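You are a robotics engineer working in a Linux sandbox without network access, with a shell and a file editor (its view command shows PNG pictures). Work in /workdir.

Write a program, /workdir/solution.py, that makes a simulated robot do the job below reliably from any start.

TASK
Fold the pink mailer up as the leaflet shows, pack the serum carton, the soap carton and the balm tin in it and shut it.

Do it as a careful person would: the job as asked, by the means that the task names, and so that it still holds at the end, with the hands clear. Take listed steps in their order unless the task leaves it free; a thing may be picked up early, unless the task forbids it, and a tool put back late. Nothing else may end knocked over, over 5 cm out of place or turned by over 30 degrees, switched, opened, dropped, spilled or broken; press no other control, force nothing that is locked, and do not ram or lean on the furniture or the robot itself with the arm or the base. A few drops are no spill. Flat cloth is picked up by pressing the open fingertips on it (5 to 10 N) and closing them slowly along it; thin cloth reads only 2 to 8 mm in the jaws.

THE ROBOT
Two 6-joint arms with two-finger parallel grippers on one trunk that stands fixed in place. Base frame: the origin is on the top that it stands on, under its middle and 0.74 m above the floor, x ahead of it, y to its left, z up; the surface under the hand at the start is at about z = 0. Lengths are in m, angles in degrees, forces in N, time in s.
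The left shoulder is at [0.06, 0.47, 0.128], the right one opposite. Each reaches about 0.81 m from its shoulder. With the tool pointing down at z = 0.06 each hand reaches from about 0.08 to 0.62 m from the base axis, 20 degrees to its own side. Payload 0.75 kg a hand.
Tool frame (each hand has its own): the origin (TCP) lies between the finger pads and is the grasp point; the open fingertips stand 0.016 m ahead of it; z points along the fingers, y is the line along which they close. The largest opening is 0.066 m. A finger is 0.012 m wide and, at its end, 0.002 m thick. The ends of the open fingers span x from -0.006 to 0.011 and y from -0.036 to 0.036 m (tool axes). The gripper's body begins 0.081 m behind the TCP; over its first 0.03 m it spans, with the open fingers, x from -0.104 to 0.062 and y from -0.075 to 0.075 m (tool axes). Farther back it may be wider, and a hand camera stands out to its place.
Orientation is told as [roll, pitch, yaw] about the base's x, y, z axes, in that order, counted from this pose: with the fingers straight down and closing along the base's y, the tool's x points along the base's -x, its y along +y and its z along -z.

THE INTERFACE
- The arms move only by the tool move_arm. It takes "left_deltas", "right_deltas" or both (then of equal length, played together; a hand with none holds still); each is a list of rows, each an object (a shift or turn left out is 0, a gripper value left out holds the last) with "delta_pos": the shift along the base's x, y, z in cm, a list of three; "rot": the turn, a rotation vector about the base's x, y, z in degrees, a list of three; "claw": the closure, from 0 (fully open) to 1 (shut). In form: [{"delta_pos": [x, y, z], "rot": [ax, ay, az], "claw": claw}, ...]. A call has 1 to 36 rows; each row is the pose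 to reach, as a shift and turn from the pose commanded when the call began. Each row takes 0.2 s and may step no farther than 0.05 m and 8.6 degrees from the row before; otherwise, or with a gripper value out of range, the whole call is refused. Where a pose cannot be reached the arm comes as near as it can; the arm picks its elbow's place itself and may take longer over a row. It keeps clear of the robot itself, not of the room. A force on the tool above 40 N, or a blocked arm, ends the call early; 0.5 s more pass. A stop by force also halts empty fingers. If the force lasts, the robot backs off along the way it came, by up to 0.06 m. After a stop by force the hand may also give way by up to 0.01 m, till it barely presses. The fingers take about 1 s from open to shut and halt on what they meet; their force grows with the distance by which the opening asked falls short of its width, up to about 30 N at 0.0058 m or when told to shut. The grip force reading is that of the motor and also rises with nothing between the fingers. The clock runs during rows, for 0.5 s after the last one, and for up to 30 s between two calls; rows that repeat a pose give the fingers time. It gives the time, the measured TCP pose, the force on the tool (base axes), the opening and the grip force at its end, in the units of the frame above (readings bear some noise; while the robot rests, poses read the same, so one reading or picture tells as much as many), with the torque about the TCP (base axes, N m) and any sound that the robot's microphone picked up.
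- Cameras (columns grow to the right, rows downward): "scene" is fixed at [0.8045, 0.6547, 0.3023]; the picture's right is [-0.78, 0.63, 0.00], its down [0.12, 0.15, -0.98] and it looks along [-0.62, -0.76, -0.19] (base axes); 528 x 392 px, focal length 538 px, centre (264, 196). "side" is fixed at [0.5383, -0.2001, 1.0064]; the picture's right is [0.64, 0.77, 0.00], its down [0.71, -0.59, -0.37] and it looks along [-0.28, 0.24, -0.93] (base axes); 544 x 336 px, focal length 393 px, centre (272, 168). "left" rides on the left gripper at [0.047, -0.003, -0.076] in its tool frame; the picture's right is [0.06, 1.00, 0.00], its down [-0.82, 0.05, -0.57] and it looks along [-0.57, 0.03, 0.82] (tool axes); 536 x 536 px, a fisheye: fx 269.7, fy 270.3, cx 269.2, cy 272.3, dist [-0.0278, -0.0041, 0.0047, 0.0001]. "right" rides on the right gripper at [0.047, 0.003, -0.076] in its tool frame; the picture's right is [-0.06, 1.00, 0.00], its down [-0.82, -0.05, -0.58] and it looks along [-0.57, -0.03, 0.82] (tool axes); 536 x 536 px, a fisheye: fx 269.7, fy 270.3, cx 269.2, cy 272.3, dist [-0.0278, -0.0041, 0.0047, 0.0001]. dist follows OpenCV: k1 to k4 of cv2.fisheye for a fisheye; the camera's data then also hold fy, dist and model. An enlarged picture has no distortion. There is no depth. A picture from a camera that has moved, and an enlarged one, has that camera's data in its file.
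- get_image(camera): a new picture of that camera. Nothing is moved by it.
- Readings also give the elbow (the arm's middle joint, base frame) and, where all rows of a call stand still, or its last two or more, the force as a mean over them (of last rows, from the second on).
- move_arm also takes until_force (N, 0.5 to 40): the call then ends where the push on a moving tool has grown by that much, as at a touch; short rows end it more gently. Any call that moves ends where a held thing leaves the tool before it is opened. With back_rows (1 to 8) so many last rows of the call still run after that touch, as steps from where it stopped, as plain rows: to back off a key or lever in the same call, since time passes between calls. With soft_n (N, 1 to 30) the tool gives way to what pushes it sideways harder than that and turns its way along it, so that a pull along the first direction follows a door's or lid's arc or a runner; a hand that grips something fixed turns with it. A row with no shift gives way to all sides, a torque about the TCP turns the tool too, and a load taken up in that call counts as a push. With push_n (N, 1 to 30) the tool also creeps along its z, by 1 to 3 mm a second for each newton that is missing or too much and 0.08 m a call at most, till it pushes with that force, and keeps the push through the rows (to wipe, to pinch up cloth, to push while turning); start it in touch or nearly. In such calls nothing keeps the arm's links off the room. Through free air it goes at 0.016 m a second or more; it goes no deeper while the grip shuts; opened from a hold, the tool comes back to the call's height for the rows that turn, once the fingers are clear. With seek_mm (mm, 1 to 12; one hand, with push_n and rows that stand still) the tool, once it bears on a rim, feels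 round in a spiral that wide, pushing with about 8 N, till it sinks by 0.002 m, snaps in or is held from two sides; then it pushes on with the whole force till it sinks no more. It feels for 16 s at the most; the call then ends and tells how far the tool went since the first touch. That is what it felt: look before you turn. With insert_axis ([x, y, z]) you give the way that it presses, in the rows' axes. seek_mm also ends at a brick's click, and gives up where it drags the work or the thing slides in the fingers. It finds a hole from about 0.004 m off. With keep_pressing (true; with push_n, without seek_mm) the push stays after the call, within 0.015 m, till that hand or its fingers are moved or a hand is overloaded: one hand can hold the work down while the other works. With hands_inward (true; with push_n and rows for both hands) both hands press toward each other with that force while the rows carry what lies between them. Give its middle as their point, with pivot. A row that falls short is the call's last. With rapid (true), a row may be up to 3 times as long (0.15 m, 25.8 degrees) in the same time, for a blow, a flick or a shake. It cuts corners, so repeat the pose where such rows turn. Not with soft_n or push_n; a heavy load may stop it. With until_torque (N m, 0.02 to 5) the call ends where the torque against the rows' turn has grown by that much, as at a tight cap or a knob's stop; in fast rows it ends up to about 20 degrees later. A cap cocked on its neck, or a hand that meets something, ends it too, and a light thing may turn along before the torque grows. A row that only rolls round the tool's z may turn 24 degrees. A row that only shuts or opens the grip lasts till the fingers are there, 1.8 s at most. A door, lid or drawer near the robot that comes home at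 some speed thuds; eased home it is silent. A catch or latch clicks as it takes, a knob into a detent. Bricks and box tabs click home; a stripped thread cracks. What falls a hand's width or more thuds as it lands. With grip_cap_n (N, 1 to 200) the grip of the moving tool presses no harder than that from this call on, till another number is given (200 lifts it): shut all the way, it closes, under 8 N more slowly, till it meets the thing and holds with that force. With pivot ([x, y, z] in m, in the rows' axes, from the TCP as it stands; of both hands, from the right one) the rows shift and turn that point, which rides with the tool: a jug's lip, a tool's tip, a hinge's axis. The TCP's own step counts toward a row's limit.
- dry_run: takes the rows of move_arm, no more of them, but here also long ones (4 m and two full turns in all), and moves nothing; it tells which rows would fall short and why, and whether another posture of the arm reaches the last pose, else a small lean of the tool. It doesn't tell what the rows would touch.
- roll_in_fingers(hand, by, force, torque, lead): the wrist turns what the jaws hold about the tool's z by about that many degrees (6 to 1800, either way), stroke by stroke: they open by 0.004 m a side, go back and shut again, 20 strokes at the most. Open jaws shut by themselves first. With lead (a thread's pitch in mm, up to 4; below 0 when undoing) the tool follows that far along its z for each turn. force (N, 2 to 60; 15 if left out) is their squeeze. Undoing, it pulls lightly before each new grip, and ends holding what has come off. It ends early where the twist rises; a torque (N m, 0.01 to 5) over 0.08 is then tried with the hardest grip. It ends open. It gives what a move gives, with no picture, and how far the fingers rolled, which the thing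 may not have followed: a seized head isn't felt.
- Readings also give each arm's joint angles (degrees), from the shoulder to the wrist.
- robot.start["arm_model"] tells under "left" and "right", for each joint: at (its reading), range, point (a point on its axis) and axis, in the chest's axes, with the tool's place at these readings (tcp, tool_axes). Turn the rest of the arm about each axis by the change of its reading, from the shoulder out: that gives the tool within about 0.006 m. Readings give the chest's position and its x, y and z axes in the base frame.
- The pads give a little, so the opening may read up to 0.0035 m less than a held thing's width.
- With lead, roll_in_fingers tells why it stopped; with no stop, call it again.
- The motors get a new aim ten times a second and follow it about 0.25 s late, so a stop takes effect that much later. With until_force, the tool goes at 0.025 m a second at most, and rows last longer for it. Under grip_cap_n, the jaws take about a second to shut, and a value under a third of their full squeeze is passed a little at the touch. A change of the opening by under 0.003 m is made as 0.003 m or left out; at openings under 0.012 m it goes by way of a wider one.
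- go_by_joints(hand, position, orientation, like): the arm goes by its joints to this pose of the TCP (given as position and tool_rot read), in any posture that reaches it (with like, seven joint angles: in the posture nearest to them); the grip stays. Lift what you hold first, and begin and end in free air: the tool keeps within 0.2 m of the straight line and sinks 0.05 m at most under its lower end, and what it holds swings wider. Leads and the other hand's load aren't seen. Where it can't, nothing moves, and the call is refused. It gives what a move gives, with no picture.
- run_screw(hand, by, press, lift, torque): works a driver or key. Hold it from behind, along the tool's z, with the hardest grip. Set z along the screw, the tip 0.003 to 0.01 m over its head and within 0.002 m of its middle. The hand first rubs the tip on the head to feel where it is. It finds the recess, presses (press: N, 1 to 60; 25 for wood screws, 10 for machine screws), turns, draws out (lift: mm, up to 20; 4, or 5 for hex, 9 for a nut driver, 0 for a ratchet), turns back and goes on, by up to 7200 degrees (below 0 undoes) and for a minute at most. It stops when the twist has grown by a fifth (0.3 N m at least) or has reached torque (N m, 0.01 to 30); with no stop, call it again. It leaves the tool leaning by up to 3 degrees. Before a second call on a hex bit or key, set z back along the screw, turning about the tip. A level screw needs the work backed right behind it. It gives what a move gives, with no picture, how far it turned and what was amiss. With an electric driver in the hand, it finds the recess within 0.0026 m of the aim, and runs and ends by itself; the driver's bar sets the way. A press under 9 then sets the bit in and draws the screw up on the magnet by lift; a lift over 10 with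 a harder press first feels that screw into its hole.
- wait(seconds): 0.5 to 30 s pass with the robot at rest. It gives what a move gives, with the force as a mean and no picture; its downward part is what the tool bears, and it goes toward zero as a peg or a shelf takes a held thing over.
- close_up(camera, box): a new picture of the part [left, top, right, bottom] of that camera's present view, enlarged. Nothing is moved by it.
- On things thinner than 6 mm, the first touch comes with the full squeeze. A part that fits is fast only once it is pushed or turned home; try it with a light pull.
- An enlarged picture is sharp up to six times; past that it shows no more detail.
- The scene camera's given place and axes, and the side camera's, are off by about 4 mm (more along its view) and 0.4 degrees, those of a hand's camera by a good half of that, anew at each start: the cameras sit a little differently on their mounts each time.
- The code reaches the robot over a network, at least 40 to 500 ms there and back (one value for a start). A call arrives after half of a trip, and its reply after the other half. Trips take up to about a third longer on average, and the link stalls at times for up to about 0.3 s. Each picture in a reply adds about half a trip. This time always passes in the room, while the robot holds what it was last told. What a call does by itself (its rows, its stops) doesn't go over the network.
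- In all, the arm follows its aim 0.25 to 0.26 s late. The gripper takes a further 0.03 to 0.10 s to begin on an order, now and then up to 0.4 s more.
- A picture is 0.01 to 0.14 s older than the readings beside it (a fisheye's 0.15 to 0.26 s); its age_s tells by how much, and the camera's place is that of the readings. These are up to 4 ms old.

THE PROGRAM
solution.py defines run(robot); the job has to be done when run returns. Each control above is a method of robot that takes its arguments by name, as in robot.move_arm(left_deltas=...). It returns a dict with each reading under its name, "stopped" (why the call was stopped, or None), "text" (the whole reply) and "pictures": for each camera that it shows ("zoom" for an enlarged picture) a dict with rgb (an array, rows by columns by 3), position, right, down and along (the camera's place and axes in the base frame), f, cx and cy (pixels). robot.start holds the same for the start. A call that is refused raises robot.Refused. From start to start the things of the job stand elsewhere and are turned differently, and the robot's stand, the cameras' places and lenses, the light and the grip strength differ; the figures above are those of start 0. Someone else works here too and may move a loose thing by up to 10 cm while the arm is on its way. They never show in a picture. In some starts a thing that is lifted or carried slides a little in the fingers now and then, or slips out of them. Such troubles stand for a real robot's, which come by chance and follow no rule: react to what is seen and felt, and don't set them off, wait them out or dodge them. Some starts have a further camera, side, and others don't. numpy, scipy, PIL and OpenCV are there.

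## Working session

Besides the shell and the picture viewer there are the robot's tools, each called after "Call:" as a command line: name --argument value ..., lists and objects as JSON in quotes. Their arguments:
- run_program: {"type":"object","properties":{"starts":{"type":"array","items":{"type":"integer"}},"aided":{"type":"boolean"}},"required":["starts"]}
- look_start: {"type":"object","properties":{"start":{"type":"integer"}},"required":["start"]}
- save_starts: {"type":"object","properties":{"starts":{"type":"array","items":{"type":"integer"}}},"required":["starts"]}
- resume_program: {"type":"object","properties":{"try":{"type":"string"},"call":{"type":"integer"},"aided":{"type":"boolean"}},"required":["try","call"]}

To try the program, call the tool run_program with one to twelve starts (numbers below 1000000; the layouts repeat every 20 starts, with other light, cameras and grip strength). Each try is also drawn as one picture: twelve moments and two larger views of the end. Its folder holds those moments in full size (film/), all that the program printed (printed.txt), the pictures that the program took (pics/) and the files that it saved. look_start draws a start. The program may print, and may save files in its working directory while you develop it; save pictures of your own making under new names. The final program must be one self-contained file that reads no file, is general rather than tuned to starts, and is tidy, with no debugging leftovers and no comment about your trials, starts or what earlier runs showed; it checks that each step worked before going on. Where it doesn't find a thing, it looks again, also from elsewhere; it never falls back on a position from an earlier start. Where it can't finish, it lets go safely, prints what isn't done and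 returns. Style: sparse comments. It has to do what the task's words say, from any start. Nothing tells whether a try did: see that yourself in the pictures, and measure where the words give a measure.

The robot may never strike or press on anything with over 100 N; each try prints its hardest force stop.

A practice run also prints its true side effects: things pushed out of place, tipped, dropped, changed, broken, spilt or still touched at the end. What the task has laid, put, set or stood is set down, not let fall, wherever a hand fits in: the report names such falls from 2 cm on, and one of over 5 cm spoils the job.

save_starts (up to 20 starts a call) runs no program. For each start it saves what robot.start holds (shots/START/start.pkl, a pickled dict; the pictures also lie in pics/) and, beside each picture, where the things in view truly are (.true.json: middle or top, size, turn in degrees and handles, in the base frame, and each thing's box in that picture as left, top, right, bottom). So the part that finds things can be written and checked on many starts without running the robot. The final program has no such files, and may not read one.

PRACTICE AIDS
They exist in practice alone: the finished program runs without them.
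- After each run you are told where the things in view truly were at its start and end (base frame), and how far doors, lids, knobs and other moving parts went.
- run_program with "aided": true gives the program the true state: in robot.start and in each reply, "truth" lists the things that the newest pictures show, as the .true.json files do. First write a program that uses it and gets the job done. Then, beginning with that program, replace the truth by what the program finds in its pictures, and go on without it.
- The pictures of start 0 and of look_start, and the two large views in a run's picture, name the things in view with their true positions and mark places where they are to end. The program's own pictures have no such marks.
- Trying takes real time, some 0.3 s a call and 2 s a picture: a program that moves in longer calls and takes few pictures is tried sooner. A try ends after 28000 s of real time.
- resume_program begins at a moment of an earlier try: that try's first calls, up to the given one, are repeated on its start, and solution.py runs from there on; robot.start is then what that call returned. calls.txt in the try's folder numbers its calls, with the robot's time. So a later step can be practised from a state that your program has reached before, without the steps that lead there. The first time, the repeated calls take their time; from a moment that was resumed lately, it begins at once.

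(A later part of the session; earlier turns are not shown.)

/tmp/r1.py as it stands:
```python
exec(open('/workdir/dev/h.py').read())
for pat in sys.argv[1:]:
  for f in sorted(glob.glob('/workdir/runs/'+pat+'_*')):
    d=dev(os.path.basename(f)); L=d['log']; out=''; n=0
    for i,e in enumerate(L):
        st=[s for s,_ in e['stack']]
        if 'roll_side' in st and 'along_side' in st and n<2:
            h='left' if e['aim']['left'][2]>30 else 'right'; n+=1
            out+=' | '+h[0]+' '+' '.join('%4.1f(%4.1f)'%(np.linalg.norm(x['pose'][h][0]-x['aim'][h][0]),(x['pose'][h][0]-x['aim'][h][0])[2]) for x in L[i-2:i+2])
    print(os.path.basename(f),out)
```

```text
truly, parts that move: pink mailer front wall turns from 90 (shut) to 0 (open) degrees: 0 at the start, 0 to 161.3 on the way, 89.3 at the end; pink mailer right front ear turns from 90 (shut) to 0 (open) degrees: -0 at the start, -78.9 to 172 on the way, 89.5 at the end; pink mailer left front ear turns from 90 (shut) to 0 (open) degrees: -0 at the start, -78.9 to 172 on the way, 89.5 at the end; pink mailer right outer wall turns from 90 (shut) to 0 (open) degrees: -0 at the start, -0.1 to 94.3 on the way, 89.6 at the end; pink mailer left outer wall turns from 90 (shut) to 0 (open) degrees: -0 at the start, -0.1 to 91.1 on the way, 89.6 at the end; pink mailer back wall turns from 90 (shut) to 0 (open) degrees: -0 at the start, -0 to 92.3 on the way, 89.5 at the end; pink mailer right wall top turns from 90 (shut) to 0 (open) degrees: 0 at the start, 0 to 95.1 on the way, 95 at the end; pink mailer left wall top turns from 90 (shut) to 0 (open) degrees: 0 at the start, -0.1 to 98.2 on the way, 93.8 at the end
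calibrated [7, 8] [ 248.4 -109.8   12.6] 0.81 0.99
DONE firm_side

start 162: the program ran to its end; ended at 652 s after 366 calls; force stops 0; side effects: none; picture: runs/082_start162/film.png
truly, at the start (base frame, m): pink mailer middle [0.265, -0.105, 0.002], turned 87.0 degrees; serum carton middle [0.204, 0.222, 0.024], turned 109.0 degrees; pink mailer inside top [0.261, -0.105, 0.003], turned 87.0 degrees; soap carton middle [0.27, 0.245, 0.02], turned 102.0 degrees; balm tin middle [0.344, 0.257, 0.02], turned 106.0 degrees; pink mailer front wall middle [0.354, -0.11, 0.002], turned to 0.0 degrees (shut 90.0, open 0.0); pink mailer right front ear middle [0.36, 0.011, 0.002], turned to -0.0 degrees (shut 90.0, open 0.0); pink mailer right outer wall middle [0.272, 0.023, 0.002], turned to -0.0 degrees (shut 90.0, open 0.0); pink mailer left front ear middle [0.346, -0.231, 0.002], turned to -0.0 degrees (shut 90.0, open 0.0); pink mailer right wall top middle [0.274, 0.057, 0.002], turned to 0.0 degrees (shut 90.0, open 0.0); pink mailer back wall middle [0.175, -0.1, 0.002], turned to -0.0 degrees (shut 90.0, open 0.0); pink mailer left outer wall middle [0.257, -0.234, 0.002], turned to -0.0 degrees (shut 90.0, open 0.0); pink mailer right back ear middle [0.183, 0.02, 0.002], turned to 0.0 degrees (shut 90.0, open 0.0); pink mailer right inner wall middle [0.276, 0.09, 0.002], turned to 0.0 degrees (shut 90.0, open 0.0); pink mailer left wall top middle [0.256, -0.268, 0.002], turned to 0.0 degrees (shut 90.0, open 0.0); order board middle [0.273, 0.242, 0.005], turned 106.0 degrees
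truly, at the end (base frame, m): pink mailer middle [0.242, -0.018, 0.002], turned 89.0 degrees; serum carton middle [0.204, 0.222, 0.024], turned 109.0 degrees; pink mailer inside top [0.238, -0.018, 0.003], turned 89.0 degrees; soap carton middle [0.27, 0.245, 0.02], turned 102.0 degrees; balm tin middle [0.344, 0.257, 0.02], turned 106.0 degrees; pink mailer right lid wing middle [0.183, 0.092, 0.121], turned to 0.0 degrees (shut 90.0, open 0.0); pink mailer right wall top middle [0.243, 0.077, 0.062], turned to 95.0 degrees (shut 90.0, open 0.0); pink mailer right outer wall middle [0.243, 0.081, 0.032], turned to 89.6 degrees (shut 90.0, open 0.0); pink mailer right front ear middle [0.276, 0.077, 0.031], turned to 89.5 degrees (shut 90.0, open 0.0); pink mailer right inner wall middle [0.243, 0.074, 0.032], turned to 85.4 degrees (shut 90.0, open 0.0); pink mailer right back ear middle [0.21, 0.078, 0.031], turned to 89.5 degrees (shut 90.0, open 0.0); pink mailer tuck flap middle [0.181, -0.017, 0.204], turned to -0.0 degrees (shut 90.0, open 0.0); order board middle [0.273, 0.242, 0.005], turned 106.0 degrees; pink mailer lid middle [0.182, -0.017, 0.12], turned to 0.0 degrees (shut 90.0, open 0.0); pink mailer front wall middle [0.301, -0.019, 0.032], turned to 89.4 degrees (shut 90.0, open 0.0); pink mailer back wall middle [0.183, -0.017, 0.032], turned to 89.6 degrees (shut 90.0, open 0.0)
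truly, parts that move: pink mailer front wall turns from 90 (shut) to 0 (open) degrees: 0 at the start, 0 to 161.2 on the way, 89.4 at the end; pink mailer right front ear turns from 90 (shut) to 0 (open) degrees: -0 at the start, -78.8 to 172 on the way, 89.5 at the end; pink mailer right outer wall turns from 90 (shut) to 0 (open) degrees: -0 at the start, -0.1 to 94.3 on the way, 89.6 at the end; pink mailer left front ear turns from 90 (shut) to 0 (open) degrees: -0 at the start, -78.8 to 172 on the way, 89.5 at the end; pink mailer right wall top turns from 90 (shut) to 0 (open) degrees: 0 at the start, 0 to 95.1 on the way, 95 at the end; pink mailer back wall turns from 90 (shut) to 0 (open) degrees: -0 at the start, -0 to 92.3 on the way, 89.6 at the end; pink mailer left outer wall turns from 90 (shut) to 0 (open) degrees: -0 at the start, -0.1 to 90.9 on the way, 89.6 at the end; pink mailer right back ear turns from 90 (shut) to 0 (open) degrees: 0 at the start, 0 to 172 on the way, 89.5 at the end
calibrated [7, 7] [263.9 -99.8  -2.8] 0.96 0.94
DONE firm_side

start 165: the program ran to its end; ended at 645 s after 366 calls; force stops 0; side effects: none; picture: runs/082_start165/film.png
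truly, at the start (base frame, m): pink mailer middle [0.256, -0.114, 0.002], turned 75.0 degrees; serum carton middle [0.193, 0.21, 0.024], turned 97.0 degrees; pink mailer inside top [0.252, -0.113, 0.003], turned 75.0 degrees; soap carton middle [0.263, 0.218, 0.02], turned 90.0 degrees; balm tin middle [0.337, 0.215, 0.02], turned 94.0 degrees; pink mailer right front ear middle [0.372, -0.02, 0.002], turned to -0.0 degrees (shut 90.0, open 0.0); pink mailer front wall middle [0.342, -0.137, 0.002], turned to 0.0 degrees (shut 90.0, open 0.0); pink mailer right outer wall middle [0.289, 0.011, 0.002], turned to -0.0 degrees (shut 90.0, open 0.0); pink mailer right wall top middle [0.298, 0.043, 0.002], turned to 0.0 degrees (shut 90.0, open 0.0); pink mailer right inner wall middle [0.307, 0.076, 0.002], turned to 0.0 degrees (shut 90.0, open 0.0); order board middle [0.265, 0.214, 0.005], turned 94.0 degrees; pink mailer right back ear middle [0.202, 0.026, 0.002], turned to 0.0 degrees (shut 90.0, open 0.0); pink mailer back wall middle [0.169, -0.09, 0.002], turned to -0.0 degrees (shut 90.0, open 0.0); pink mailer left front ear middle [0.309, -0.254, 0.002], turned to -0.0 degrees (shut 90.0, open 0.0); pink mailer left outer wall middle [0.222, -0.238, 0.002], turned to -0.0 degrees (shut 90.0, open 0.0); pink mailer right lid wing middle [0.112, 0.039, 0.002], turned to 0.0 degrees (shut 90.0, open 0.0)
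truly, at the end (base frame, m): pink mailer middle [0.236, -0.014, 0.002], turned 90.0 degrees; serum carton middle [0.193, 0.21, 0.024], turned 97.0 degrees; pink mailer inside top [0.232, -0.014, 0.003], turned 90.0 degrees; soap carton middle [0.263, 0.218, 0.02], turned 90.0 degrees; balm tin middle [0.337, 0.215, 0.02], turned 94.0 degrees; pink mailer right lid wing middle [0.175, 0.095, 0.121], turned to 0.1 degrees (shut 90.0, open 0.0); pink mailer right wall top middle [0.236, 0.081, 0.062], turned to 95.0 degrees (shut 90.0, open 0.0); pink mailer right outer wall middle [0.236, 0.084, 0.032], turned to 89.6 degrees (shut 90.0, open 0.0); pink mailer right front ear middle [0.269, 0.081, 0.031], turned to 89.5 degrees (shut 90.0, open 0.0); pink mailer right inner wall middle [0.236, 0.077, 0.032], turned to 85.4 degrees (shut 90.0, open 0.0); pink mailer right back ear middle [0.203, 0.081, 0.031], turned to 89.5 degrees (shut 90.0, open 0.0); order board middle [0.265, 0.214, 0.005], turned 94.0 degrees; pink mailer tuck flap middle [0.174, -0.014, 0.204], turned to -0.0 degrees (shut 90.0, open 0.0); pink mailer lid middle [0.175, -0.014, 0.12], turned to -0.1 degrees (shut 90.0, open 0.0); pink mailer front wall middle [0.295, -0.014, 0.032], turned to 89.4 degrees (shut 90.0, open 0.0); pink mailer back wall middle [0.177, -0.014, 0.032], turned to 89.3 degrees (shut 90.0, open 0.0)
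truly, parts that move: pink mailer right front ear turns from 90 (shut) to 0 (open) degrees: -0 at the start, -78.5 to 172 on the way, 89.5 at the end; pink mailer front wall turns from 90 (shut) to 0 (open) degrees: 0 at the start, 0 to 161.1 on the way, 89.4 at the end; pink mailer right outer wall turns from 90 (shut) to 0 (open) degrees: -0 at the start, -0.1 to 94.3 on the way, 89.6 at the end; pink mailer right wall top turns from 90 (shut) to 0 (open) degrees: 0 at the start, 0 to 95 on the way, 95 at the end; pink mailer right inner wall turns from 90 (shut) to 0 (open) degrees: 0 at the start, 0 to 102.9 on the way, 85.4 at the end; pink mailer right back ear turns from 90 (shut) to 0 (open) degrees: 0 at the start, 0 to 172 on the way, 89.5 at the end; pink mailer back wall turns from 90 (shut) to 0 (open) degrees: -0 at the start, -0 to 92.3 on the way, 89.3 at the end; pink mailer left front ear turns from 90 (shut) to 0 (open) degrees: -0 at the start, -78.5 to 172 on the way, 89.5 at the end
calibrated [7, 8] [ 251.9 -113.2  -15.7] 0.85 0.94
DONE firm_side

start 167: the program ran to its end; ended at 632 s after 360 calls; force stops 0; side effects: none; picture: runs/082_start167/film.png
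truly, at the start (base frame, m): pink mailer middle [0.25, -0.119, 0.002], turned 95.0 degrees; serum carton middle [0.215, 0.195, 0.024], turned 114.0 degrees; pink mailer inside top [0.246, -0.119, 0.003], turned 95.0 degrees; soap carton middle [0.278, 0.225, 0.02], turned 107.0 degrees; balm tin middle [0.35, 0.244, 0.02], turned 111.0 degrees; order board middle [0.282, 0.222, 0.005], turned 111.0 degrees; pink mailer front wall middle [0.339, -0.111, 0.002], turned to 0.0 degrees (shut 90.0, open 0.0); pink mailer right outer wall middle [0.239, 0.009, 0.002], turned to -0.0 degrees (shut 90.0, open 0.0); pink mailer right front ear middle [0.327, 0.009, 0.002], turned to -0.0 degrees (shut 90.0, open 0.0); pink mailer right wall top middle [0.236, 0.043, 0.002], turned to 0.0 degrees (shut 90.0, open 0.0); pink mailer back wall middle [0.161, -0.127, 0.002], turned to -0.0 degrees (shut 90.0, open 0.0); pink mailer right back ear middle [0.152, -0.006, 0.002], turned to 0.0 degrees (shut 90.0, open 0.0); pink mailer right inner wall middle [0.233, 0.076, 0.002], turned to 0.0 degrees (shut 90.0, open 0.0); pink mailer left front ear middle [0.349, -0.232, 0.002], turned to -0.0 degrees (shut 90.0, open 0.0); pink mailer left outer wall middle [0.262, -0.248, 0.002], turned to -0.0 degrees (shut 90.0, open 0.0); pink mailer left back ear middle [0.173, -0.247, 0.002], turned to 0.0 degrees (shut 90.0, open 0.0)
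truly, at the end (base frame, m): pink mailer middle [0.235, -0.016, 0.002], turned 90.0 degrees; serum carton middle [0.215, 0.195, 0.024], turned 114.0 degrees; pink mailer inside top [0.231, -0.016, 0.003], turned 90.0 degrees; soap carton middle [0.278, 0.225, 0.02], turned 107.0 degrees; balm tin middle [0.35, 0.244, 0.02], turned 111.0 degrees; pink mailer right lid wing middle [0.175, 0.093, 0.121], turned to 0.0 degrees (shut 90.0, open 0.0); pink mailer right wall top middle [0.235, 0.079, 0.062], turned to 95.0 degrees (shut 90.0, open 0.0); pink mailer right outer wall middle [0.235, 0.082, 0.032], turned to 89.6 degrees (shut 90.0, open 0.0); pink mailer right front ear middle [0.268, 0.079, 0.031], turned to 89.5 degrees (shut 90.0, open 0.0); pink mailer right inner wall middle [0.235, 0.076, 0.032], turned to 85.4 degrees (shut 90.0, open 0.0); pink mailer right back ear middle [0.202, 0.079, 0.031], turned to 89.5 degrees (shut 90.0, open 0.0); order board middle [0.282, 0.222, 0.005], turned 111.0 degrees; pink mailer tuck flap middle [0.174, -0.016, 0.204], turned to -0.0 degrees (shut 90.0, open 0.0); pink mailer lid middle [0.175, -0.016, 0.12], turned to -0.1 degrees (shut 90.0, open 0.0); pink mailer front wall middle [0.294, -0.016, 0.032], turned to 89.3 degrees (shut 90.0, open 0.0); pink mailer left lid wing middle [0.176, -0.126, 0.121], turned to 0.2 degrees (shut 90.0, open 0.0)
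truly, parts that move: pink mailer front wall turns from 90 (shut) to 0 (open) degrees: 0 at the start, 0 to 161.1 on the way, 89.3 at the end; pink mailer right outer wall turns from 90 (shut) to 0 (open) degrees: -0 at the start, -0.1 to 94.2 on the way, 89.6 at the end; pink mailer right front ear turns from 90 (shut) to 0 (open) degrees: -0 at the start, -78.5 to 172 on the way, 89.5 at the end; pink mailer right wall top turns from 90 (shut) to 0 (open) degrees: 0 at the start, 0 to 95 on the way, 95 at the end; pink mailer back wall turns from 90 (shut) to 0 (open) degrees: -0 at the start, -0 to 92.3 on the way, 89.5 at the end; pink mailer right back ear turns from 90 (shut) to 0 (open) degrees: 0 at the start, 0 to 172 on the way, 89.5 at the end; pink mailer right inner wall turns from 90 (shut) to 0 (open) degrees: 0 at the start, 0 to 101.6 on the way, 85.4 at the end; pink mailer left front ear turns from 90 (shut) to 0 (open) degrees: -0 at the start, -78.5 to 172 on the way, 89.5 at the end
calibrated [7, 8] [ 255.  -118.     5.2] 0.84 0.97
DONE firm_side

start 168: the program ran to its end; ended at 734 s after 378 calls; force stops 0; side effects: none; picture: runs/082_start168/film.png
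truly, at the start (base frame, m): pink mailer middle [0.251, -0.116, 0.002], turned 67.0 degrees; serum carton middle [0.201, 0.237, 0.024], turned 94.0 degrees; pink mailer inside top [0.247, -0.114, 0.003], turned 67.0 degrees; soap carton middle [0.271, 0.243, 0.02], turned 87.0 degrees; balm tin middle [0.345, 0.236, 0.02], turned 91.0 degrees; pink mailer right front ear middle [0.379, -0.038, 0.002], turned to -0.0 degrees (shut 90.0, open 0.0); pink mailer right outer wall middle [0.3, 0.003, 0.002], turned to -0.0 degrees (shut 90.0, open 0.0); pink mailer right wall top middle [0.313, 0.035, 0.002], turned to 0.0 degrees (shut 90.0, open 0.0); pink mailer right inner wall middle [0.326, 0.065, 0.002], turned to 0.0 degrees (shut 90.0, open 0.0); pink mailer front wall middle [0.333, -0.15, 0.002], turned to 0.0 degrees (shut 90.0, open 0.0); pink mailer right back ear middle [0.216, 0.03, 0.002], turned to 0.0 degrees (shut 90.0, open 0.0); order board middle [0.273, 0.239, 0.005], turned 91.0 degrees; pink mailer back wall middle [0.168, -0.081, 0.002], turned to -0.0 degrees (shut 90.0, open 0.0); pink mailer left front ear middle [0.286, -0.261, 0.002], turned to -0.0 degrees (shut 90.0, open 0.0); pink mailer right lid wing middle [0.128, 0.054, 0.002], turned to 0.0 degrees (shut 90.0, open 0.0); pink mailer left outer wall middle [0.201, -0.235, 0.002], turned to -0.0 degrees (shut 90.0, open 0.0)
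truly, at the end (base frame, m): pink mailer middle [0.234, -0.014, 0.002], turned 90.0 degrees; serum carton middle [0.201, 0.237, 0.024], turned 94.0 degrees; pink mailer inside top [0.23, -0.014, 0.003], turned 90.0 degrees; soap carton middle [0.271, 0.243, 0.02], turned 87.0 degrees; balm tin middle [0.345, 0.236, 0.02], turned 91.0 degrees; pink mailer right lid wing middle [0.172, 0.095, 0.121], turned to 0.1 degrees (shut 90.0, open 0.0); pink mailer right wall top middle [0.233, 0.081, 0.062], turned to 95.0 degrees (shut 90.0, open 0.0); pink mailer right outer wall middle [0.233, 0.085, 0.032], turned to 89.6 degrees (shut 90.0, open 0.0); pink mailer right front ear middle [0.266, 0.082, 0.031], turned to 89.5 degrees (shut 90.0, open 0.0); pink mailer right inner wall middle [0.233, 0.078, 0.032], turned to 85.4 degrees (shut 90.0, open 0.0); pink mailer right back ear middle [0.2, 0.081, 0.031], turned to 89.5 degrees (shut 90.0, open 0.0); order board middle [0.273, 0.239, 0.005], turned 91.0 degrees; pink mailer tuck flap middle [0.172, -0.014, 0.204], turned to -0.0 degrees (shut 90.0, open 0.0); pink mailer lid middle [0.173, -0.014, 0.12], turned to -0.1 degrees (shut 90.0, open 0.0); pink mailer front wall middle [0.293, -0.013, 0.032], turned to 89.4 degrees (shut 90.0, open 0.0); pink mailer back wall middle [0.174, -0.014, 0.032], turned to 89.2 degrees (shut 90.0, open 0.0)
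truly, parts that move: pink mailer right front ear turns from 90 (shut) to 0 (open) degrees: -0 at the start, -78.8 to 172 on the way, 89.5 at the end; pink mailer right outer wall turns from 90 (shut) to 0 (open) degrees: -0 at the start, -0.1 to 94 on the way, 89.6 at the end; pink mailer right wall top turns from 90 (shut) to 0 (open) degrees: 0 at the start, -0.2 to 96.8 on the way, 95 at the end; pink mailer right inner wall turns from 90 (shut) to 0 (open) degrees: 0 at the start, 0 to 109.9 on the way, 85.4 at the end; pink mailer front wall turns from 90 (shut) to 0 (open) degrees: 0 at the start, 0 to 161.2 on the way, 89.4 at the end; pink mailer right back ear turns from 90 (shut) to 0 (open) degrees: 0 at the start, 0 to 172 on the way, 89.5 at the end; pink mailer back wall turns from 90 (shut) to 0 (open) degrees: -0 at the start, -0 to 92.3 on the way, 89.2 at the end; pink mailer left front ear turns from 90 (shut) to 0 (open) degrees: -0 at the start, -78.8 to 172 on the way, 89.5 at the end
calibrated [7, 8] [ 251.5 -114.1  -22.7] 0.87 0.93
DONE firm_side

start 170: the program ran to its end; ended at 679 s after 375 calls; force stops 0; side effects: none; picture: runs/082_start170/film.png
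truly, at the start (base frame, m): pink mailer middle [0.253, -0.12, 0.002], turned 67.0 degrees; serum carton middle [0.202, 0.244, 0.024], turned 92.0 degrees; pink mailer inside top [0.249, -0.119, 0.003], turned 67.0 degrees; soap carton middle [0.272, 0.246, 0.02], turned 85.0 degrees; balm tin middle [0.346, 0.237, 0.02], turned 89.0 degrees; pink mailer right front ear middle [0.382, -0.043, 0.002], turned to -0.0 degrees (shut 90.0, open 0.0); pink mailer right outer wall middle [0.304, -0.002, 0.002], turned to -0.0 degrees (shut 90.0, open 0.0); pink mailer right wall top middle [0.317, 0.029, 0.002], turned to 0.0 degrees (shut 90.0, open 0.0); pink mailer front wall middle [0.335, -0.155, 0.002], turned to 0.0 degrees (shut 90.0, open 0.0); pink mailer right inner wall middle [0.33, 0.06, 0.002], turned to 0.0 degrees (shut 90.0, open 0.0); pink mailer right back ear middle [0.22, 0.026, 0.002], turned to 0.0 degrees (shut 90.0, open 0.0); order board middle [0.274, 0.242, 0.005], turned 89.0 degrees; pink mailer back wall middle [0.171, -0.085, 0.002], turned to -0.0 degrees (shut 90.0, open 0.0); pink mailer left front ear middle [0.287, -0.266, 0.002], turned to -0.0 degrees (shut 90.0, open 0.0); pink mailer left outer wall middle [0.203, -0.239, 0.002], turned to -0.0 degrees (shut 90.0, open 0.0); pink mailer right lid wing middle [0.132, 0.05, 0.002], turned to 0.0 degrees (shut 90.0, open 0.0)
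truly, at the end (base frame, m): pink mailer middle [0.238, -0.018, 0.002], turned 90.0 degrees; serum carton middle [0.202, 0.244, 0.024], turned 92.0 degrees; pink mailer inside top [0.234, -0.018, 0.003], turned 90.0 degrees; soap carton middle [0.272, 0.246, 0.02], turned 85.0 degrees; balm tin middle [0.346, 0.237, 0.02], turned 89.0 degrees; pink mailer right lid wing middle [0.179, 0.092, 0.121], turned to 0.0 degrees (shut 90.0, open 0.0); pink mailer right wall top middle [0.239, 0.077, 0.062], turned to 95.0 degrees (shut 90.0, open 0.0); pink mailer right outer wall middle [0.239, 0.08, 0.032], turned to 89.6 degrees (shut 90.0, open 0.0); pink mailer right front ear middle [0.272, 0.077, 0.031], turned to 89.5 degrees (shut 90.0, open 0.0); pink mailer right inner wall middle [0.239, 0.074, 0.032], turned to 85.4 degrees (shut 90.0, open 0.0); pink mailer right back ear middle [0.206, 0.077, 0.031], turned to 89.5 degrees (shut 90.0, open 0.0); pink mailer tuck flap middle [0.177, -0.018, 0.204], turned to 0.0 degrees (shut 90.0, open 0.0); order board middle [0.274, 0.242, 0.005], turned 89.0 degrees; pink mailer lid middle [0.178, -0.018, 0.12], turned to -0.0 degrees (shut 90.0, open 0.0); pink mailer front wall middle [0.298, -0.018, 0.032], turned to 89.4 degrees (shut 90.0, open 0.0); pink mailer left lid wing middle [0.178, -0.127, 0.121], turned to 0.2 degrees (shut 90.0, open 0.0)
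truly, parts that move: pink mailer right front ear turns from 90 (shut) to 0 (open) degrees: -0 at the start, -78.4 to 172 on the way, 89.5 at the end; pink mailer right outer wall turns from 90 (shut) to 0 (open) degrees: -0 at the start, -0.1 to 94.3 on the way, 89.6 at the end; pink mailer right wall top turns from 90 (shut) to 0 (open) degrees: 0 at the start, -0.2 to 97.1 on the way, 95 at the end; pink mailer front wall turns from 90 (shut) to 0 (open) degrees: 0 at the start, 0 to 161.1 on the way, 89.4 at the end; pink mailer right inner wall turns from 90 (shut) to 0 (open) degrees: 0 at the start, 0 to 99.7 on the way, 85.4 at the end; pink mailer right back ear turns from 90 (shut) to 0 (open) degrees: 0 at the start, 0 to 172 on the way, 89.5 at the end; pink mailer back wall turns from 90 (shut) to 0 (open) degrees: -0 at the start, -0 to 92.3 on the way, 89.5 at the end; pink mailer left front ear turns from 90 (shut) to 0 (open) degrees: -0 at the start, -78.4 to 172 on the way, 89.5 at the end
calibrated [7, 8] [ 251.3 -118.3  -23.1] 0.72 0.99
DONE firm_side

start 171: the program ran to its end; ended at 720 s after 380 calls; force stops 0; side effects: none; picture: runs/082_start171/film.png
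truly, at the start (base frame, m): pink mailer middle [0.248, -0.105, 0.002], turned 95.0 degrees; serum carton middle [0.207, 0.242, 0.024], turned 75.0 degrees; pink mailer inside top [0.244, -0.106, 0.003], turned 95.0 degrees; soap carton middle [0.275, 0.225, 0.02], turned 68.0 degrees; balm tin middle [0.343, 0.195, 0.02], turned 72.0 degrees; pink mailer front wall middle [0.337, -0.098, 0.002], turned to 0.0 degrees (shut 90.0, open 0.0); pink mailer right front ear middle [0.325, 0.023, 0.002], turned to -0.0 degrees (shut 90.0, open 0.0); pink mailer left front ear middle [0.346, -0.219, 0.002], turned to -0.0 degrees (shut 90.0, open 0.0); pink mailer right outer wall middle [0.237, 0.023, 0.002], turned to -0.0 degrees (shut 90.0, open 0.0); pink mailer left outer wall middle [0.259, -0.234, 0.002], turned to -0.0 degrees (shut 90.0, open 0.0); pink mailer right wall top middle [0.234, 0.057, 0.002], turned to 0.0 degrees (shut 90.0, open 0.0); pink mailer back wall middle [0.158, -0.113, 0.002], turned to -0.0 degrees (shut 90.0, open 0.0); pink mailer left wall top middle [0.262, -0.268, 0.002], turned to 0.0 degrees (shut 90.0, open 0.0); pink mailer right inner wall middle [0.231, 0.09, 0.002], turned to 0.0 degrees (shut 90.0, open 0.0); pink mailer right back ear middle [0.15, 0.008, 0.002], turned to 0.0 degrees (shut 90.0, open 0.0); order board middle [0.276, 0.22, 0.005], turned 72.0 degrees
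truly, at the end (base frame, m): pink mailer middle [0.24, -0.008, 0.002], turned 90.0 degrees; serum carton middle [0.207, 0.242, 0.024], turned 75.0 degrees; pink mailer inside top [0.236, -0.008, 0.003], turned 90.0 degrees; soap carton middle [0.275, 0.225, 0.02], turned 68.0 degrees; balm tin middle [0.343, 0.195, 0.02], turned 72.0 degrees; pink mailer right lid wing middle [0.18, 0.102, 0.121], turned to 0.0 degrees (shut 90.0, open 0.0); pink mailer right wall top middle [0.24, 0.087, 0.062], turned to 95.0 degrees (shut 90.0, open 0.0); pink mailer right front ear middle [0.273, 0.087, 0.031], turned to 89.5 degrees (shut 90.0, open 0.0); pink mailer right outer wall middle [0.24, 0.091, 0.032], turned to 89.6 degrees (shut 90.0, open 0.0); pink mailer right inner wall middle [0.24, 0.084, 0.032], turned to 85.4 degrees (shut 90.0, open 0.0); pink mailer right back ear middle [0.207, 0.087, 0.031], turned to 89.5 degrees (shut 90.0, open 0.0); order board middle [0.276, 0.22, 0.005], turned 72.0 degrees; pink mailer tuck flap middle [0.179, -0.008, 0.204], turned to 0.0 degrees (shut 90.0, open 0.0); pink mailer lid middle [0.18, -0.008, 0.12], turned to 0.0 degrees (shut 90.0, open 0.0); pink mailer front wall middle [0.3, -0.008, 0.032], turned to 89.4 degrees (shut 90.0, open 0.0); pink mailer back wall middle [0.181, -0.008, 0.032], turned to 89.4 degrees (shut 90.0, open 0.0)
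truly, parts that move: pink mailer front wall turns from 90 (shut) to 0 (open) degrees: 0 at the start, 0 to 161.3 on the way, 89.4 at the end; pink mailer right front ear turns from 90 (shut) to 0 (open) degrees: -0 at the start, -78.9 to 172 on the way, 89.5 at the end; pink mailer left front ear turns from 90 (shut) to 0 (open) degrees: -0 at the start, -78.9 to 172 on the way, 89.5 at the end; pink mailer right outer wall turns from 90 (shut) to 0 (open) degrees: -0 at the start, -0.1 to 97.2 on the way, 89.6 at the end; pink mailer left outer wall turns from 90 (shut) to 0 (open) degrees: -0 at the start, -0.1 to 91 on the way, 89.6 at the end; pink mailer right wall top turns from 90 (shut) to 0 (open) degrees: 0 at the start, 0 to 95 on the way, 95 at the end; pink mailer back wall turns from 90 (shut) to 0 (open) degrees: -0 at the start, -0 to 92.3 on the way, 89.4 at the end; pink mailer left wall top turns from 90 (shut) to 0 (open) degrees: 0 at the start, -0.8 to 98.3 on the way, 94.9 at the end
calibrated [7, 8] [ 245.7 -106.6    5.1] 0.87 0.89
DONE firm_side

start 173: the program ran to its end; ended at 652 s after 361 calls; force stops 0; side effects: none; picture: runs/082_start173/film.png
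truly, at the start (base frame, m): pink mailer middle [0.25, -0.125, 0.002], turned 84.0 degrees; serum carton middle [0.212, 0.244, 0.024], turned 98.0 degrees; pink mailer inside top [0.246, -0.125, 0.003], turned 84.0 degrees; soap carton middle [0.281, 0.254, 0.02], turned 91.0 degrees; balm tin middle [0.356, 0.252, 0.02], turned 95.0 degrees; pink mailer right front ear middle [0.351, -0.015, 0.002], turned to -0.0 degrees (shut 90.0, open 0.0); pink mailer right outer wall middle [0.264, 0.003, 0.002], turned to -0.0 degrees (shut 90.0, open 0.0); pink mailer front wall middle [0.338, -0.135, 0.002], turned to 0.0 degrees (shut 90.0, open 0.0); pink mailer right wall top middle [0.268, 0.037, 0.002], turned to 0.0 degrees (shut 90.0, open 0.0); pink mailer right inner wall middle [0.271, 0.07, 0.002], turned to 0.0 degrees (shut 90.0, open 0.0); pink mailer right back ear middle [0.175, 0.005, 0.002], turned to 0.0 degrees (shut 90.0, open 0.0); pink mailer back wall middle [0.16, -0.115, 0.002], turned to -0.0 degrees (shut 90.0, open 0.0); order board middle [0.284, 0.25, 0.005], turned 95.0 degrees; pink mailer left front ear middle [0.324, -0.255, 0.002], turned to -0.0 degrees (shut 90.0, open 0.0); pink mailer left outer wall middle [0.235, -0.253, 0.002], turned to -0.0 degrees (shut 90.0, open 0.0); pink mailer right lid wing middle [0.084, 0.004, 0.002], turned to 0.0 degrees (shut 90.0, open 0.0)
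truly, at the end (base frame, m): pink mailer middle [0.237, -0.015, 0.002], turned 90.0 degrees; serum carton middle [0.212, 0.244, 0.024], turned 98.0 degrees; pink mailer inside top [0.233, -0.015, 0.003], turned 90.0 degrees; soap carton middle [0.281, 0.254, 0.02], turned 91.0 degrees; balm tin middle [0.356, 0.252, 0.02], turned 95.0 degrees; pink mailer right lid wing middle [0.176, 0.094, 0.121], turned to -0.0 degrees (shut 90.0, open 0.0); pink mailer right wall top middle [0.236, 0.08, 0.062], turned to 95.0 degrees (shut 90.0, open 0.0); pink mailer right front ear middle [0.269, 0.081, 0.031], turned to 89.5 degrees (shut 90.0, open 0.0); pink mailer right outer wall middle [0.236, 0.084, 0.032], turned to 89.6 degrees (shut 90.0, open 0.0); pink mailer right inner wall middle [0.236, 0.077, 0.032], turned to 85.4 degrees (shut 90.0, open 0.0); pink mailer right back ear middle [0.203, 0.08, 0.031], turned to 89.5 degrees (shut 90.0, open 0.0); pink mailer tuck flap middle [0.176, -0.015, 0.204], turned to -0.0 degrees (shut 90.0, open 0.0); order board middle [0.284, 0.25, 0.005], turned 95.0 degrees; pink mailer lid middle [0.177, -0.015, 0.12], turned to 0.1 degrees (shut 90.0, open 0.0); pink mailer front wall middle [0.296, -0.014, 0.032], turned to 89.3 degrees (shut 90.0, open 0.0); pink mailer left lid wing middle [0.178, -0.125, 0.121], turned to 0.2 degrees (shut 90.0, open 0.0)
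truly, parts that move: pink mailer right front ear turns from 90 (shut) to 0 (open) degrees: -0 at the start, -78.8 to 172 on the way, 89.5 at the end; pink mailer right outer wall turns from 90 (shut) to 0 (open) degrees: -0 at the start, -0.1 to 97.1 on the way, 89.6 at the end; pink mailer front wall turns from 90 (shut) to 0 (open) degrees: 0 at the start, 0 to 161.3 on the way, 89.3 at the end; pink mailer right wall top turns from 90 (shut) to 0 (open) degrees: 0 at the start, 0 to 95 on the way, 95 at the end; pink mailer right inner wall turns from 90 (shut) to 0 (open) degrees: 0 at the start, 0 to 103.1 on the way, 85.4 at the end; pink mailer right back ear turns from 90 (shut) to 0 (open) degrees: 0 at the start, 0 to 172 on the way, 89.5 at the end; pink mailer back wall turns from 90 (shut) to 0 (open) degrees: -0 at the start, -0 to 92.3 on the way, 89.5 at the end; pink mailer left front ear turns from 90 (shut) to 0 (open) degrees: -0 at the start, -78.8 to 172 on the way, 89.5 at the end
calibrated [7, 8] [ 254.  -124.2   -6.4] 0.78 0.96
DONE firm_side

start 174: the program ran to its end; ended at 738 s after 370 calls; force stops 0; side effects: none; picture: runs/082_start174/film.png
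truly, at the start (base frame, m): pink mailer middle [0.264, -0.13, 0.002], turned 71.0 degrees; serum carton middle [0.211, 0.217, 0.024], turned 94.0 degrees; pink mailer inside top [0.26, -0.128, 0.003], turned 71.0 degrees; soap carton middle [0.281, 0.223, 0.02], turned 87.0 degrees; balm tin middle [0.355, 0.216, 0.02], turned 91.0 degrees; pink mailer right front ear middle [0.387, -0.045, 0.002], turned to -0.0 degrees (shut 90.0, open 0.0); pink mailer right outer wall middle [0.307, -0.008, 0.002], turned to -0.0 degrees (shut 90.0, open 0.0); pink mailer right wall top middle [0.318, 0.024, 0.002], turned to 0.0 degrees (shut 90.0, open 0.0); pink mailer front wall middle [0.348, -0.159, 0.002], turned to 0.0 degrees (shut 90.0, open 0.0); pink mailer right inner wall middle [0.329, 0.055, 0.002], turned to 0.0 degrees (shut 90.0, open 0.0); pink mailer right back ear middle [0.221, 0.014, 0.002], turned to 0.0 degrees (shut 90.0, open 0.0); pink mailer back wall middle [0.179, -0.1, 0.002], turned to -0.0 degrees (shut 90.0, open 0.0); order board middle [0.283, 0.219, 0.005], turned 91.0 degrees; pink mailer left front ear middle [0.306, -0.273, 0.002], turned to -0.0 degrees (shut 90.0, open 0.0); pink mailer left outer wall middle [0.221, -0.251, 0.002], turned to -0.0 degrees (shut 90.0, open 0.0); pink mailer right lid wing middle [0.132, 0.033, 0.002], turned to 0.0 degrees (shut 90.0, open 0.0)
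truly, at the end (base frame, m): pink mailer middle [0.242, -0.015, 0.002], turned 90.0 degrees; serum carton middle [0.211, 0.217, 0.024], turned 94.0 degrees; pink mailer inside top [0.238, -0.015, 0.003], turned 90.0 degrees; soap carton middle [0.281, 0.223, 0.02], turned 87.0 degrees; balm tin middle [0.355, 0.216, 0.02], turned 91.0 degrees; pink mailer right lid wing middle [0.181, 0.094, 0.121], turned to -0.9 degrees (shut 90.0, open 0.0); pink mailer right wall top middle [0.241, 0.08, 0.062], turned to 95.0 degrees (shut 90.0, open 0.0); pink mailer right outer wall middle [0.241, 0.083, 0.032], turned to 89.6 degrees (shut 90.0, open 0.0); pink mailer right front ear middle [0.275, 0.08, 0.031], turned to 89.5 degrees (shut 90.0, open 0.0); pink mailer right inner wall middle [0.241, 0.077, 0.032], turned to 85.4 degrees (shut 90.0, open 0.0); pink mailer right back ear middle [0.208, 0.08, 0.031], turned to 89.5 degrees (shut 90.0, open 0.0); order board middle [0.283, 0.219, 0.005], turned 91.0 degrees; pink mailer tuck flap middle [0.18, -0.015, 0.204], turned to 0.0 degrees (shut 90.0, open 0.0); pink mailer lid middle [0.181, -0.015, 0.12], turned to -0.1 degrees (shut 90.0, open 0.0); pink mailer front wall middle [0.301, -0.015, 0.032], turned to 89.3 degrees (shut 90.0, open 0.0); pink mailer left lid wing middle [0.181, -0.125, 0.121], turned to 0.2 degrees (shut 90.0, open 0.0)
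truly, parts that move: pink mailer right front ear turns from 90 (shut) to 0 (open) degrees: -0 at the start, -78.8 to 172 on the way, 89.5 at the end; pink mailer right outer wall turns from 90 (shut) to 0 (open) degrees: -0 at the start, -0.1 to 93.8 on the way, 89.6 at the end; pink mailer right wall top turns from 90 (shut) to 0 (open) degrees: 0 at the start, 0 to 95 on the way, 95 at the end; pink mailer front wall turns from 90 (shut) to 0 (open) degrees: 0 at the start, 0 to 161.2 on the way, 89.3 at the end; pink mailer right inner wall turns from 90 (shut) to 0 (open) degrees: 0 at the start, 0 to 101.2 on the way, 85.4 at the end; pink mailer right back ear turns from 90 (shut) to 0 (open) degrees: 0 at the start, 0 to 172 on the way, 89.5 at the end; pink mailer back wall turns from 90 (shut) to 0 (open) degrees: -0 at the start, -0 to 92.3 on the way, 89.4 at the end; pink mailer left front ear turns from 90 (shut) to 0 (open) degrees: -0 at the start, -78.8 to 172 on the way, 89.5 at the end
calibrated [7, 8] [ 262.1 -126.8  -19. ] 0.9 0.87
DONE firm_side

start 179: the program ran to its end; ended at 746 s after 372 calls; force stops 0; side effects: none; picture: runs/082_start179/film.png
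truly, at the start (base frame, m): pink mailer middle [0.279, -0.087, 0.002], turned 123.0 degrees; serum carton middle [0.194, 0.22, 0.024], turned 90.0 degrees; pink mailer inside top [0.276, -0.089, 0.003], turned 123.0 degrees; soap carton middle [0.264, 0.22, 0.02], turned 83.0 degrees; balm tin middle [0.338, 0.209, 0.02], turned 87.0 degrees; pink mailer front wall middle [0.353, -0.038, 0.002], turned to 0.0 degrees (shut 90.0, open 0.0); pink mailer right front ear middle [0.286, 0.062, 0.002], turned to -0.0 degrees (shut 90.0, open 0.0); pink mailer left front ear middle [0.419, -0.14, 0.002], turned to -0.0 degrees (shut 90.0, open 0.0); pink mailer right outer wall middle [0.208, 0.021, 0.002], turned to -0.0 degrees (shut 90.0, open 0.0); pink mailer left outer wall middle [0.35, -0.195, 0.002], turned to -0.0 degrees (shut 90.0, open 0.0); pink mailer back wall middle [0.204, -0.137, 0.002], turned to -0.0 degrees (shut 90.0, open 0.0); pink mailer right wall top middle [0.189, 0.049, 0.002], turned to 0.0 degrees (shut 90.0, open 0.0); order board middle [0.266, 0.216, 0.005], turned 87.0 degrees; pink mailer left wall top middle [0.368, -0.223, 0.002], turned to 0.0 degrees (shut 90.0, open 0.0); pink mailer right inner wall middle [0.171, 0.077, 0.002], turned to 0.0 degrees (shut 90.0, open 0.0); pink mailer right back ear middle [0.139, -0.035, 0.002], turned to 0.0 degrees (shut 90.0, open 0.0)
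truly, at the end (base frame, m): pink mailer middle [0.242, -0.016, 0.002], turned 89.0 degrees; serum carton middle [0.194, 0.22, 0.024], turned 90.0 degrees; pink mailer inside top [0.238, -0.016, 0.003], turned 89.0 degrees; soap carton middle [0.264, 0.22, 0.02], turned 83.0 degrees; balm tin middle [0.338, 0.209, 0.02], turned 87.0 degrees; pink mailer right lid wing middle [0.184, 0.094, 0.121], turned to 0.1 degrees (shut 90.0, open 0.0); pink mailer right wall top middle [0.244, 0.079, 0.062], turned to 95.0 degrees (shut 90.0, open 0.0); pink mailer right outer wall middle [0.244, 0.082, 0.032], turned to 89.6 degrees (shut 90.0, open 0.0); pink mailer right front ear middle [0.277, 0.079, 0.031], turned to 89.5 degrees (shut 90.0, open 0.0); pink mailer right inner wall middle [0.244, 0.076, 0.032], turned to 85.4 degrees (shut 90.0, open 0.0); pink mailer right back ear middle [0.211, 0.079, 0.031], turned to 89.5 degrees (shut 90.0, open 0.0); order board middle [0.266, 0.216, 0.005], turned 87.0 degrees; pink mailer tuck flap middle [0.182, -0.015, 0.204], turned to 0.0 degrees (shut 90.0, open 0.0); pink mailer lid middle [0.182, -0.015, 0.12], turned to 0.0 degrees (shut 90.0, open 0.0); pink mailer front wall middle [0.302, -0.017, 0.032], turned to 89.4 degrees (shut 90.0, open 0.0); pink mailer left lid wing middle [0.181, -0.125, 0.121], turned to 0.2 degrees (shut 90.0, open 0.0)
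truly, parts that move: pink mailer front wall turns from 90 (shut) to 0 (open) degrees: 0 at the start, 0 to 161.1 on the way, 89.4 at the end; pink mailer right front ear turns from 90 (shut) to 0 (open) degrees: -0 at the start, -78.6 to 172 on the way, 89.5 at the end; pink mailer left front ear turns from 90 (shut) to 0 (open) degrees: -0 at the start, -78.6 to 172 on the way, 89.5 at the end; pink mailer right outer wall turns from 90 (shut) to 0 (open) degrees: -0 at the start, -0.1 to 94.1 on the way, 89.6 at the end; pink mailer left outer wall turns from 90 (shut) to 0 (open) degrees: -0 at the start, -0.1 to 91.1 on the way, 89.6 at the end; pink mailer back wall turns from 90 (shut) to 0 (open) degrees: -0 at the start, -0 to 92.3 on the way, 89.5 at the end; pink mailer right wall top turns from 90 (shut) to 0 (open) degrees: 0 at the start, -0.1 to 97 on the way, 95 at the end; pink mailer left wall top turns from 90 (shut) to 0 (open) degrees: 0 at the start, -0.2 to 98 on the way, 93.7 at the end
calibrated [7, 7] [273.4 -84.6  33.9] 0.95 0.98
DONE firm_side
```

```bash
cd /workdir && cp -r dev /tmp/dev_bak_082 && python3 /tmp/r1.py 082; python3 /tmp/b1.py 082 | cut -c1-170; python3 dev/story.py $(ls runs | grep ^082_) > /tmp/s082.txt; grep -E "=====|^(lift|fold|square)" /tmp/s082.txt | awk '{n=gsub(/\|/,"|"); if (n>=1 || /=====/) print}' | cut -c1-200; grep -E "^crease_side" /tmp/s082.txt | sed -E 's/.*(to[+-] [0-9]+\/[0-9?]+) (in[+-] [0-9]+\/[0-9?]+).*/\1 \2/' | paste - - ; grep -E "^(close|lock|firm)_side" /tmp/s082.txt | grep -c "|.*|"
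```

```text
082_start121  | l  2.6( 1.6)  4.4( 4.1)  5.8(-4.6)  6.9(-6.6) | r  1.4( 1.0)  2.1( 1.6)  3.8(-3.2)  1.1(-1.0)
082_start140  | l  4.1( 3.9)  5.4( 4.5)  4.7(-3.6)  5.4(-5.3) | r  2.9(-0.2)  3.0( 1.5)  3.7(-1.8)  3.6(-2.9)
082_start160  | l  2.6( 2.0)  5.4( 4.9)  5.6(-4.5)  4.0(-3.8) | r  3.4( 0.3)  5.0( 1.3)  4.3(-2.0)  5.4(-3.7)
082_start162  | l  3.5( 2.6)  4.5( 3.9)  5.7(-4.4)  3.2(-3.1) | r  2.5( 1.7)  3.1( 2.3)  2.2(-1.7)  2.7(-2.6)
082_start165  | l  2.6( 1.1)  4.0( 3.2)  6.0(-4.7)  7.2(-6.8) | r  2.1( 1.7)  2.8( 1.7)  3.0(-1.8)  1.8(-1.7)
082_start167  | l  2.8( 2.7)  3.9( 3.1)  5.8(-4.9)  3.0(-2.9) | r  1.1( 0.7)  3.3( 2.6)  2.9(-1.4)  2.4(-1.6)
082_start168  | l  3.6( 3.0)  4.2( 3.4)  5.9(-3.9)  4.0(-3.8) | r  2.5( 1.4)  3.1( 2.9)  4.3(-1.3)  0.4(-0.3)
082_start170  | l  3.7( 3.4)  4.8( 4.1)  4.7(-3.7)  4.3(-4.1) | r  2.0( 1.4)  2.6( 2.0)  3.7(-1.6)  1.9(-1.6)
082_start171  | l  3.4( 3.1)  3.4( 2.6)  5.8(-4.8)  4.3(-4.0) | r  2.3( 1.6)  2.5( 1.7)  4.2(-2.3)  1.7(-1.6)
082_start173  | l  2.3( 1.2)  5.1( 4.4)  5.7(-4.8)  3.6(-3.5) | r  2.0( 1.4)  3.8( 2.1)  3.3(-1.9)  3.0(-2.3)
082_start174  | l  3.3( 2.9)  5.5( 5.1)  5.5(-4.5)  7.2(-6.9) | r  2.5( 1.9)  3.1( 2.2)  3.7(-1.7)  1.8(-1.4)
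082_start179  | l  3.3( 2.5)  5.0( 4.1)  5.4(-4.4)  3.5(-3.4) | r  1.7( 0.3)  3.6( 2.2)  5.0(-2.3)  2.8(-1.5)
082_start121 n 6 z 5.9>8.7 dz -12.2 Fz 18>-1 back 90.9 lid 0.0 M0 [-1.4  1.   0.1] shift [ 4.8 -2.6 -2.2] [ 6.  -3.4 -2.8] wing -2
082_start140 n 6 z 9.3>11.4 dz -10.4 Fz 22>-0 back 91.1 lid 0.0 M0 [ 0.3  3.8 -0.3] shift [ 3.6 -2.4 -2.2] [ 4.8 -2.8 -2.8] wing -1
082_start160 n 6 z 10.3>13.0 dz -8.3 Fz 20>0 back 90.9 lid 0.0 M0 [-0.  -0.3 -0.1] shift [ 1.6 -1.2 -1.1] [ 2.2 -1.  -1.3] wing 0
082_start162 n 6 z 5.7>9.4 dz -10.4 Fz 18>-2 back 90.3 lid 0.0 M0 [-0.6 -0.1  0.5] shift [ 2.  -1.2 -1.2] [ 2.6 -1.  -1.3] wing 0
082_start165 n 4 z 5.9>9.3 dz -8.0 Fz 13>-0 back 90.7 lid -0.0 M0 [-1.2  0.9 -0. ] shift [ 2.6 -1.8 -1.6] [ 3.4 -2.  -1.9] wing 0
082_start167 n 6 z 8.9>12.1 dz -9.3 Fz 21>0 back 90.3 lid 0.0 M0 [ 1.1 -0.5  0.3] shift [ 1.  -0.8 -0.2] [ 2.2 -0.2  0.2] wing 0
082_start168 n 5 z 7.1>10.0 dz -7.9 Fz 14>-1 back 90.9 lid 0.0 M0 [-0.9  0.1  0.1] shift [ 2.6 -1.6 -1.3] [ 2.8 -0.4 -0.8] wing 0
082_start170 n 5 z 8.5>11.5 dz -8.7 Fz 18>-0 back 90.8 lid -0.0 M0 [-0.6 -0.7  0.6] shift [ 1.  -1.2 -0.7] [ 1.6 -1.8 -1.2] wing 0
082_start171 n 5 z 6.9>9.9 dz -9.9 Fz 19>-1 back 90.9 lid 0.0 M0 [-0.4 -0.4  0.2] shift [ 2.  -1.8 -1.2] [ 2.  -0.8 -0.6] wing 0
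082_start173 n 4 z 6.6>9.3 dz -8.4 Fz 15>-1 back 90.9 lid -0.0 M0 [-1.   0.3 -0.1] shift [ 1.6 -1.6 -1.1] [ 2.2 -2.  -1.4] wing -0
082_start174 n 6 z 8.8>11.3 dz -10.6 Fz 19>-1 back 90.9 lid -0.0 M0 [0.1 1.3 0.2] shift [ 3.4 -1.8 -2. ] [ 4.8 -3.  -2.6] wing -1
082_start179 n 6 z 9.9>13.6 dz -8.6 Fz 21>-1 back 90.1 lid -0.0 M0 [-1.  -0.5  0.4] shift [ 1.2 -1.8 -1. ] [ 1.2 -1.6 -0.9] wing 0
===== 082_start121 gauge [-2.9 -2.6  0.1]
lift_front              57 87 f0.96 front -1/0 | 107 f0.96 front 1/2 | 129 f0.96 front 25/24 
===== 082_start140 gauge [-4.2  0.5  0.1]
===== 082_start160 gauge [-4.   0.2  0. ]
===== 082_start162 gauge [-0.9  5.6  0.4]
lift_back_ear_right     94 115 f0.98 baea- -0/0 | 127 f0.98 baea- 23/23 
===== 082_start165 gauge [-3.7  0.6 -0.6]
===== 082_start167 gauge [4.8 1.  0.2]
===== 082_start168 gauge [ 0.9  1.7 -0.2]
===== 082_start170 gauge [-1.9  1.9 -0. ]
===== 082_start171 gauge [-2.1 -1.6  0.1]
lift_front              57 85 f0.95 front 9/10 | 105 f0.97 front 26/27 
===== 082_start173 gauge [ 4.4  1.  -0.3]
===== 082_start174 gauge [-1.5  2.8  0.3]
===== 082_start179 gauge [-5.6  2.6  0.6]
to+ 45/46 in+ 30/27	to- 43/48 in- 29/20
to+ 45/46 in+ 30/26	to- 46/48 in- 31/27
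to+ 44/46 in+ 30/28	to- 45/49 in- 31/27
to+ 44/46 in+ 29/26	to- 43/50 in- 29/22
to+ 44/46 in+ 30/28	to- 42/48 in- 28/22
to+ 44/46 in+ 30/27	to- 45/48 in- 30/26
to+ 42/46 in+ 28/24	to- 42/48 in- 27/16
to+ 44/46 in+ 29/26	to- 44/48 in- 29/24
to+ 43/44 in+ 28/26	to- 44/49 in- 29/23
to+ 42/44 in+ 27/23	to- 45/48 in- 31/25
to+ 43/48 in+ 29/24	to- 45/49 in- 30/24
to+ 43/49 in+ 29/23	to- 46/49 in- 31/27
0
```

```bash
cd /workdir && cat mkfinal && ./mkfinal && wc solution.py && python3 -m py_compile solution.py && grep -nE "truth|debug|devx|open\(|np\.save|imwrite|pickle|start [0-9]|run 0" solution.py | head -20
```

```text
#!/usr/bin/env python3
import re,sys
parts=[open('/workdir/dev/'+f).read() for f in open('/workdir/dev/LIB').read().split() if f!='devx.py']
doc='"""Folds the mailer, packs the three items in it and shuts it. Lengths are in mm, angles in degrees, forces in N."""\n'
text=doc+'\n\n\n'.join(p.strip('\n') for p in parts)+'\n'
text=''.join(l for l in text.splitlines(True) if not l.rstrip().endswith('# dev'))
open(sys.argv[1] if len(sys.argv)>1 else '/workdir/solution.py','w').write(re.sub(r'\n{4,}','\n\n\n',text))
 1675 10473 82090 solution.py
```

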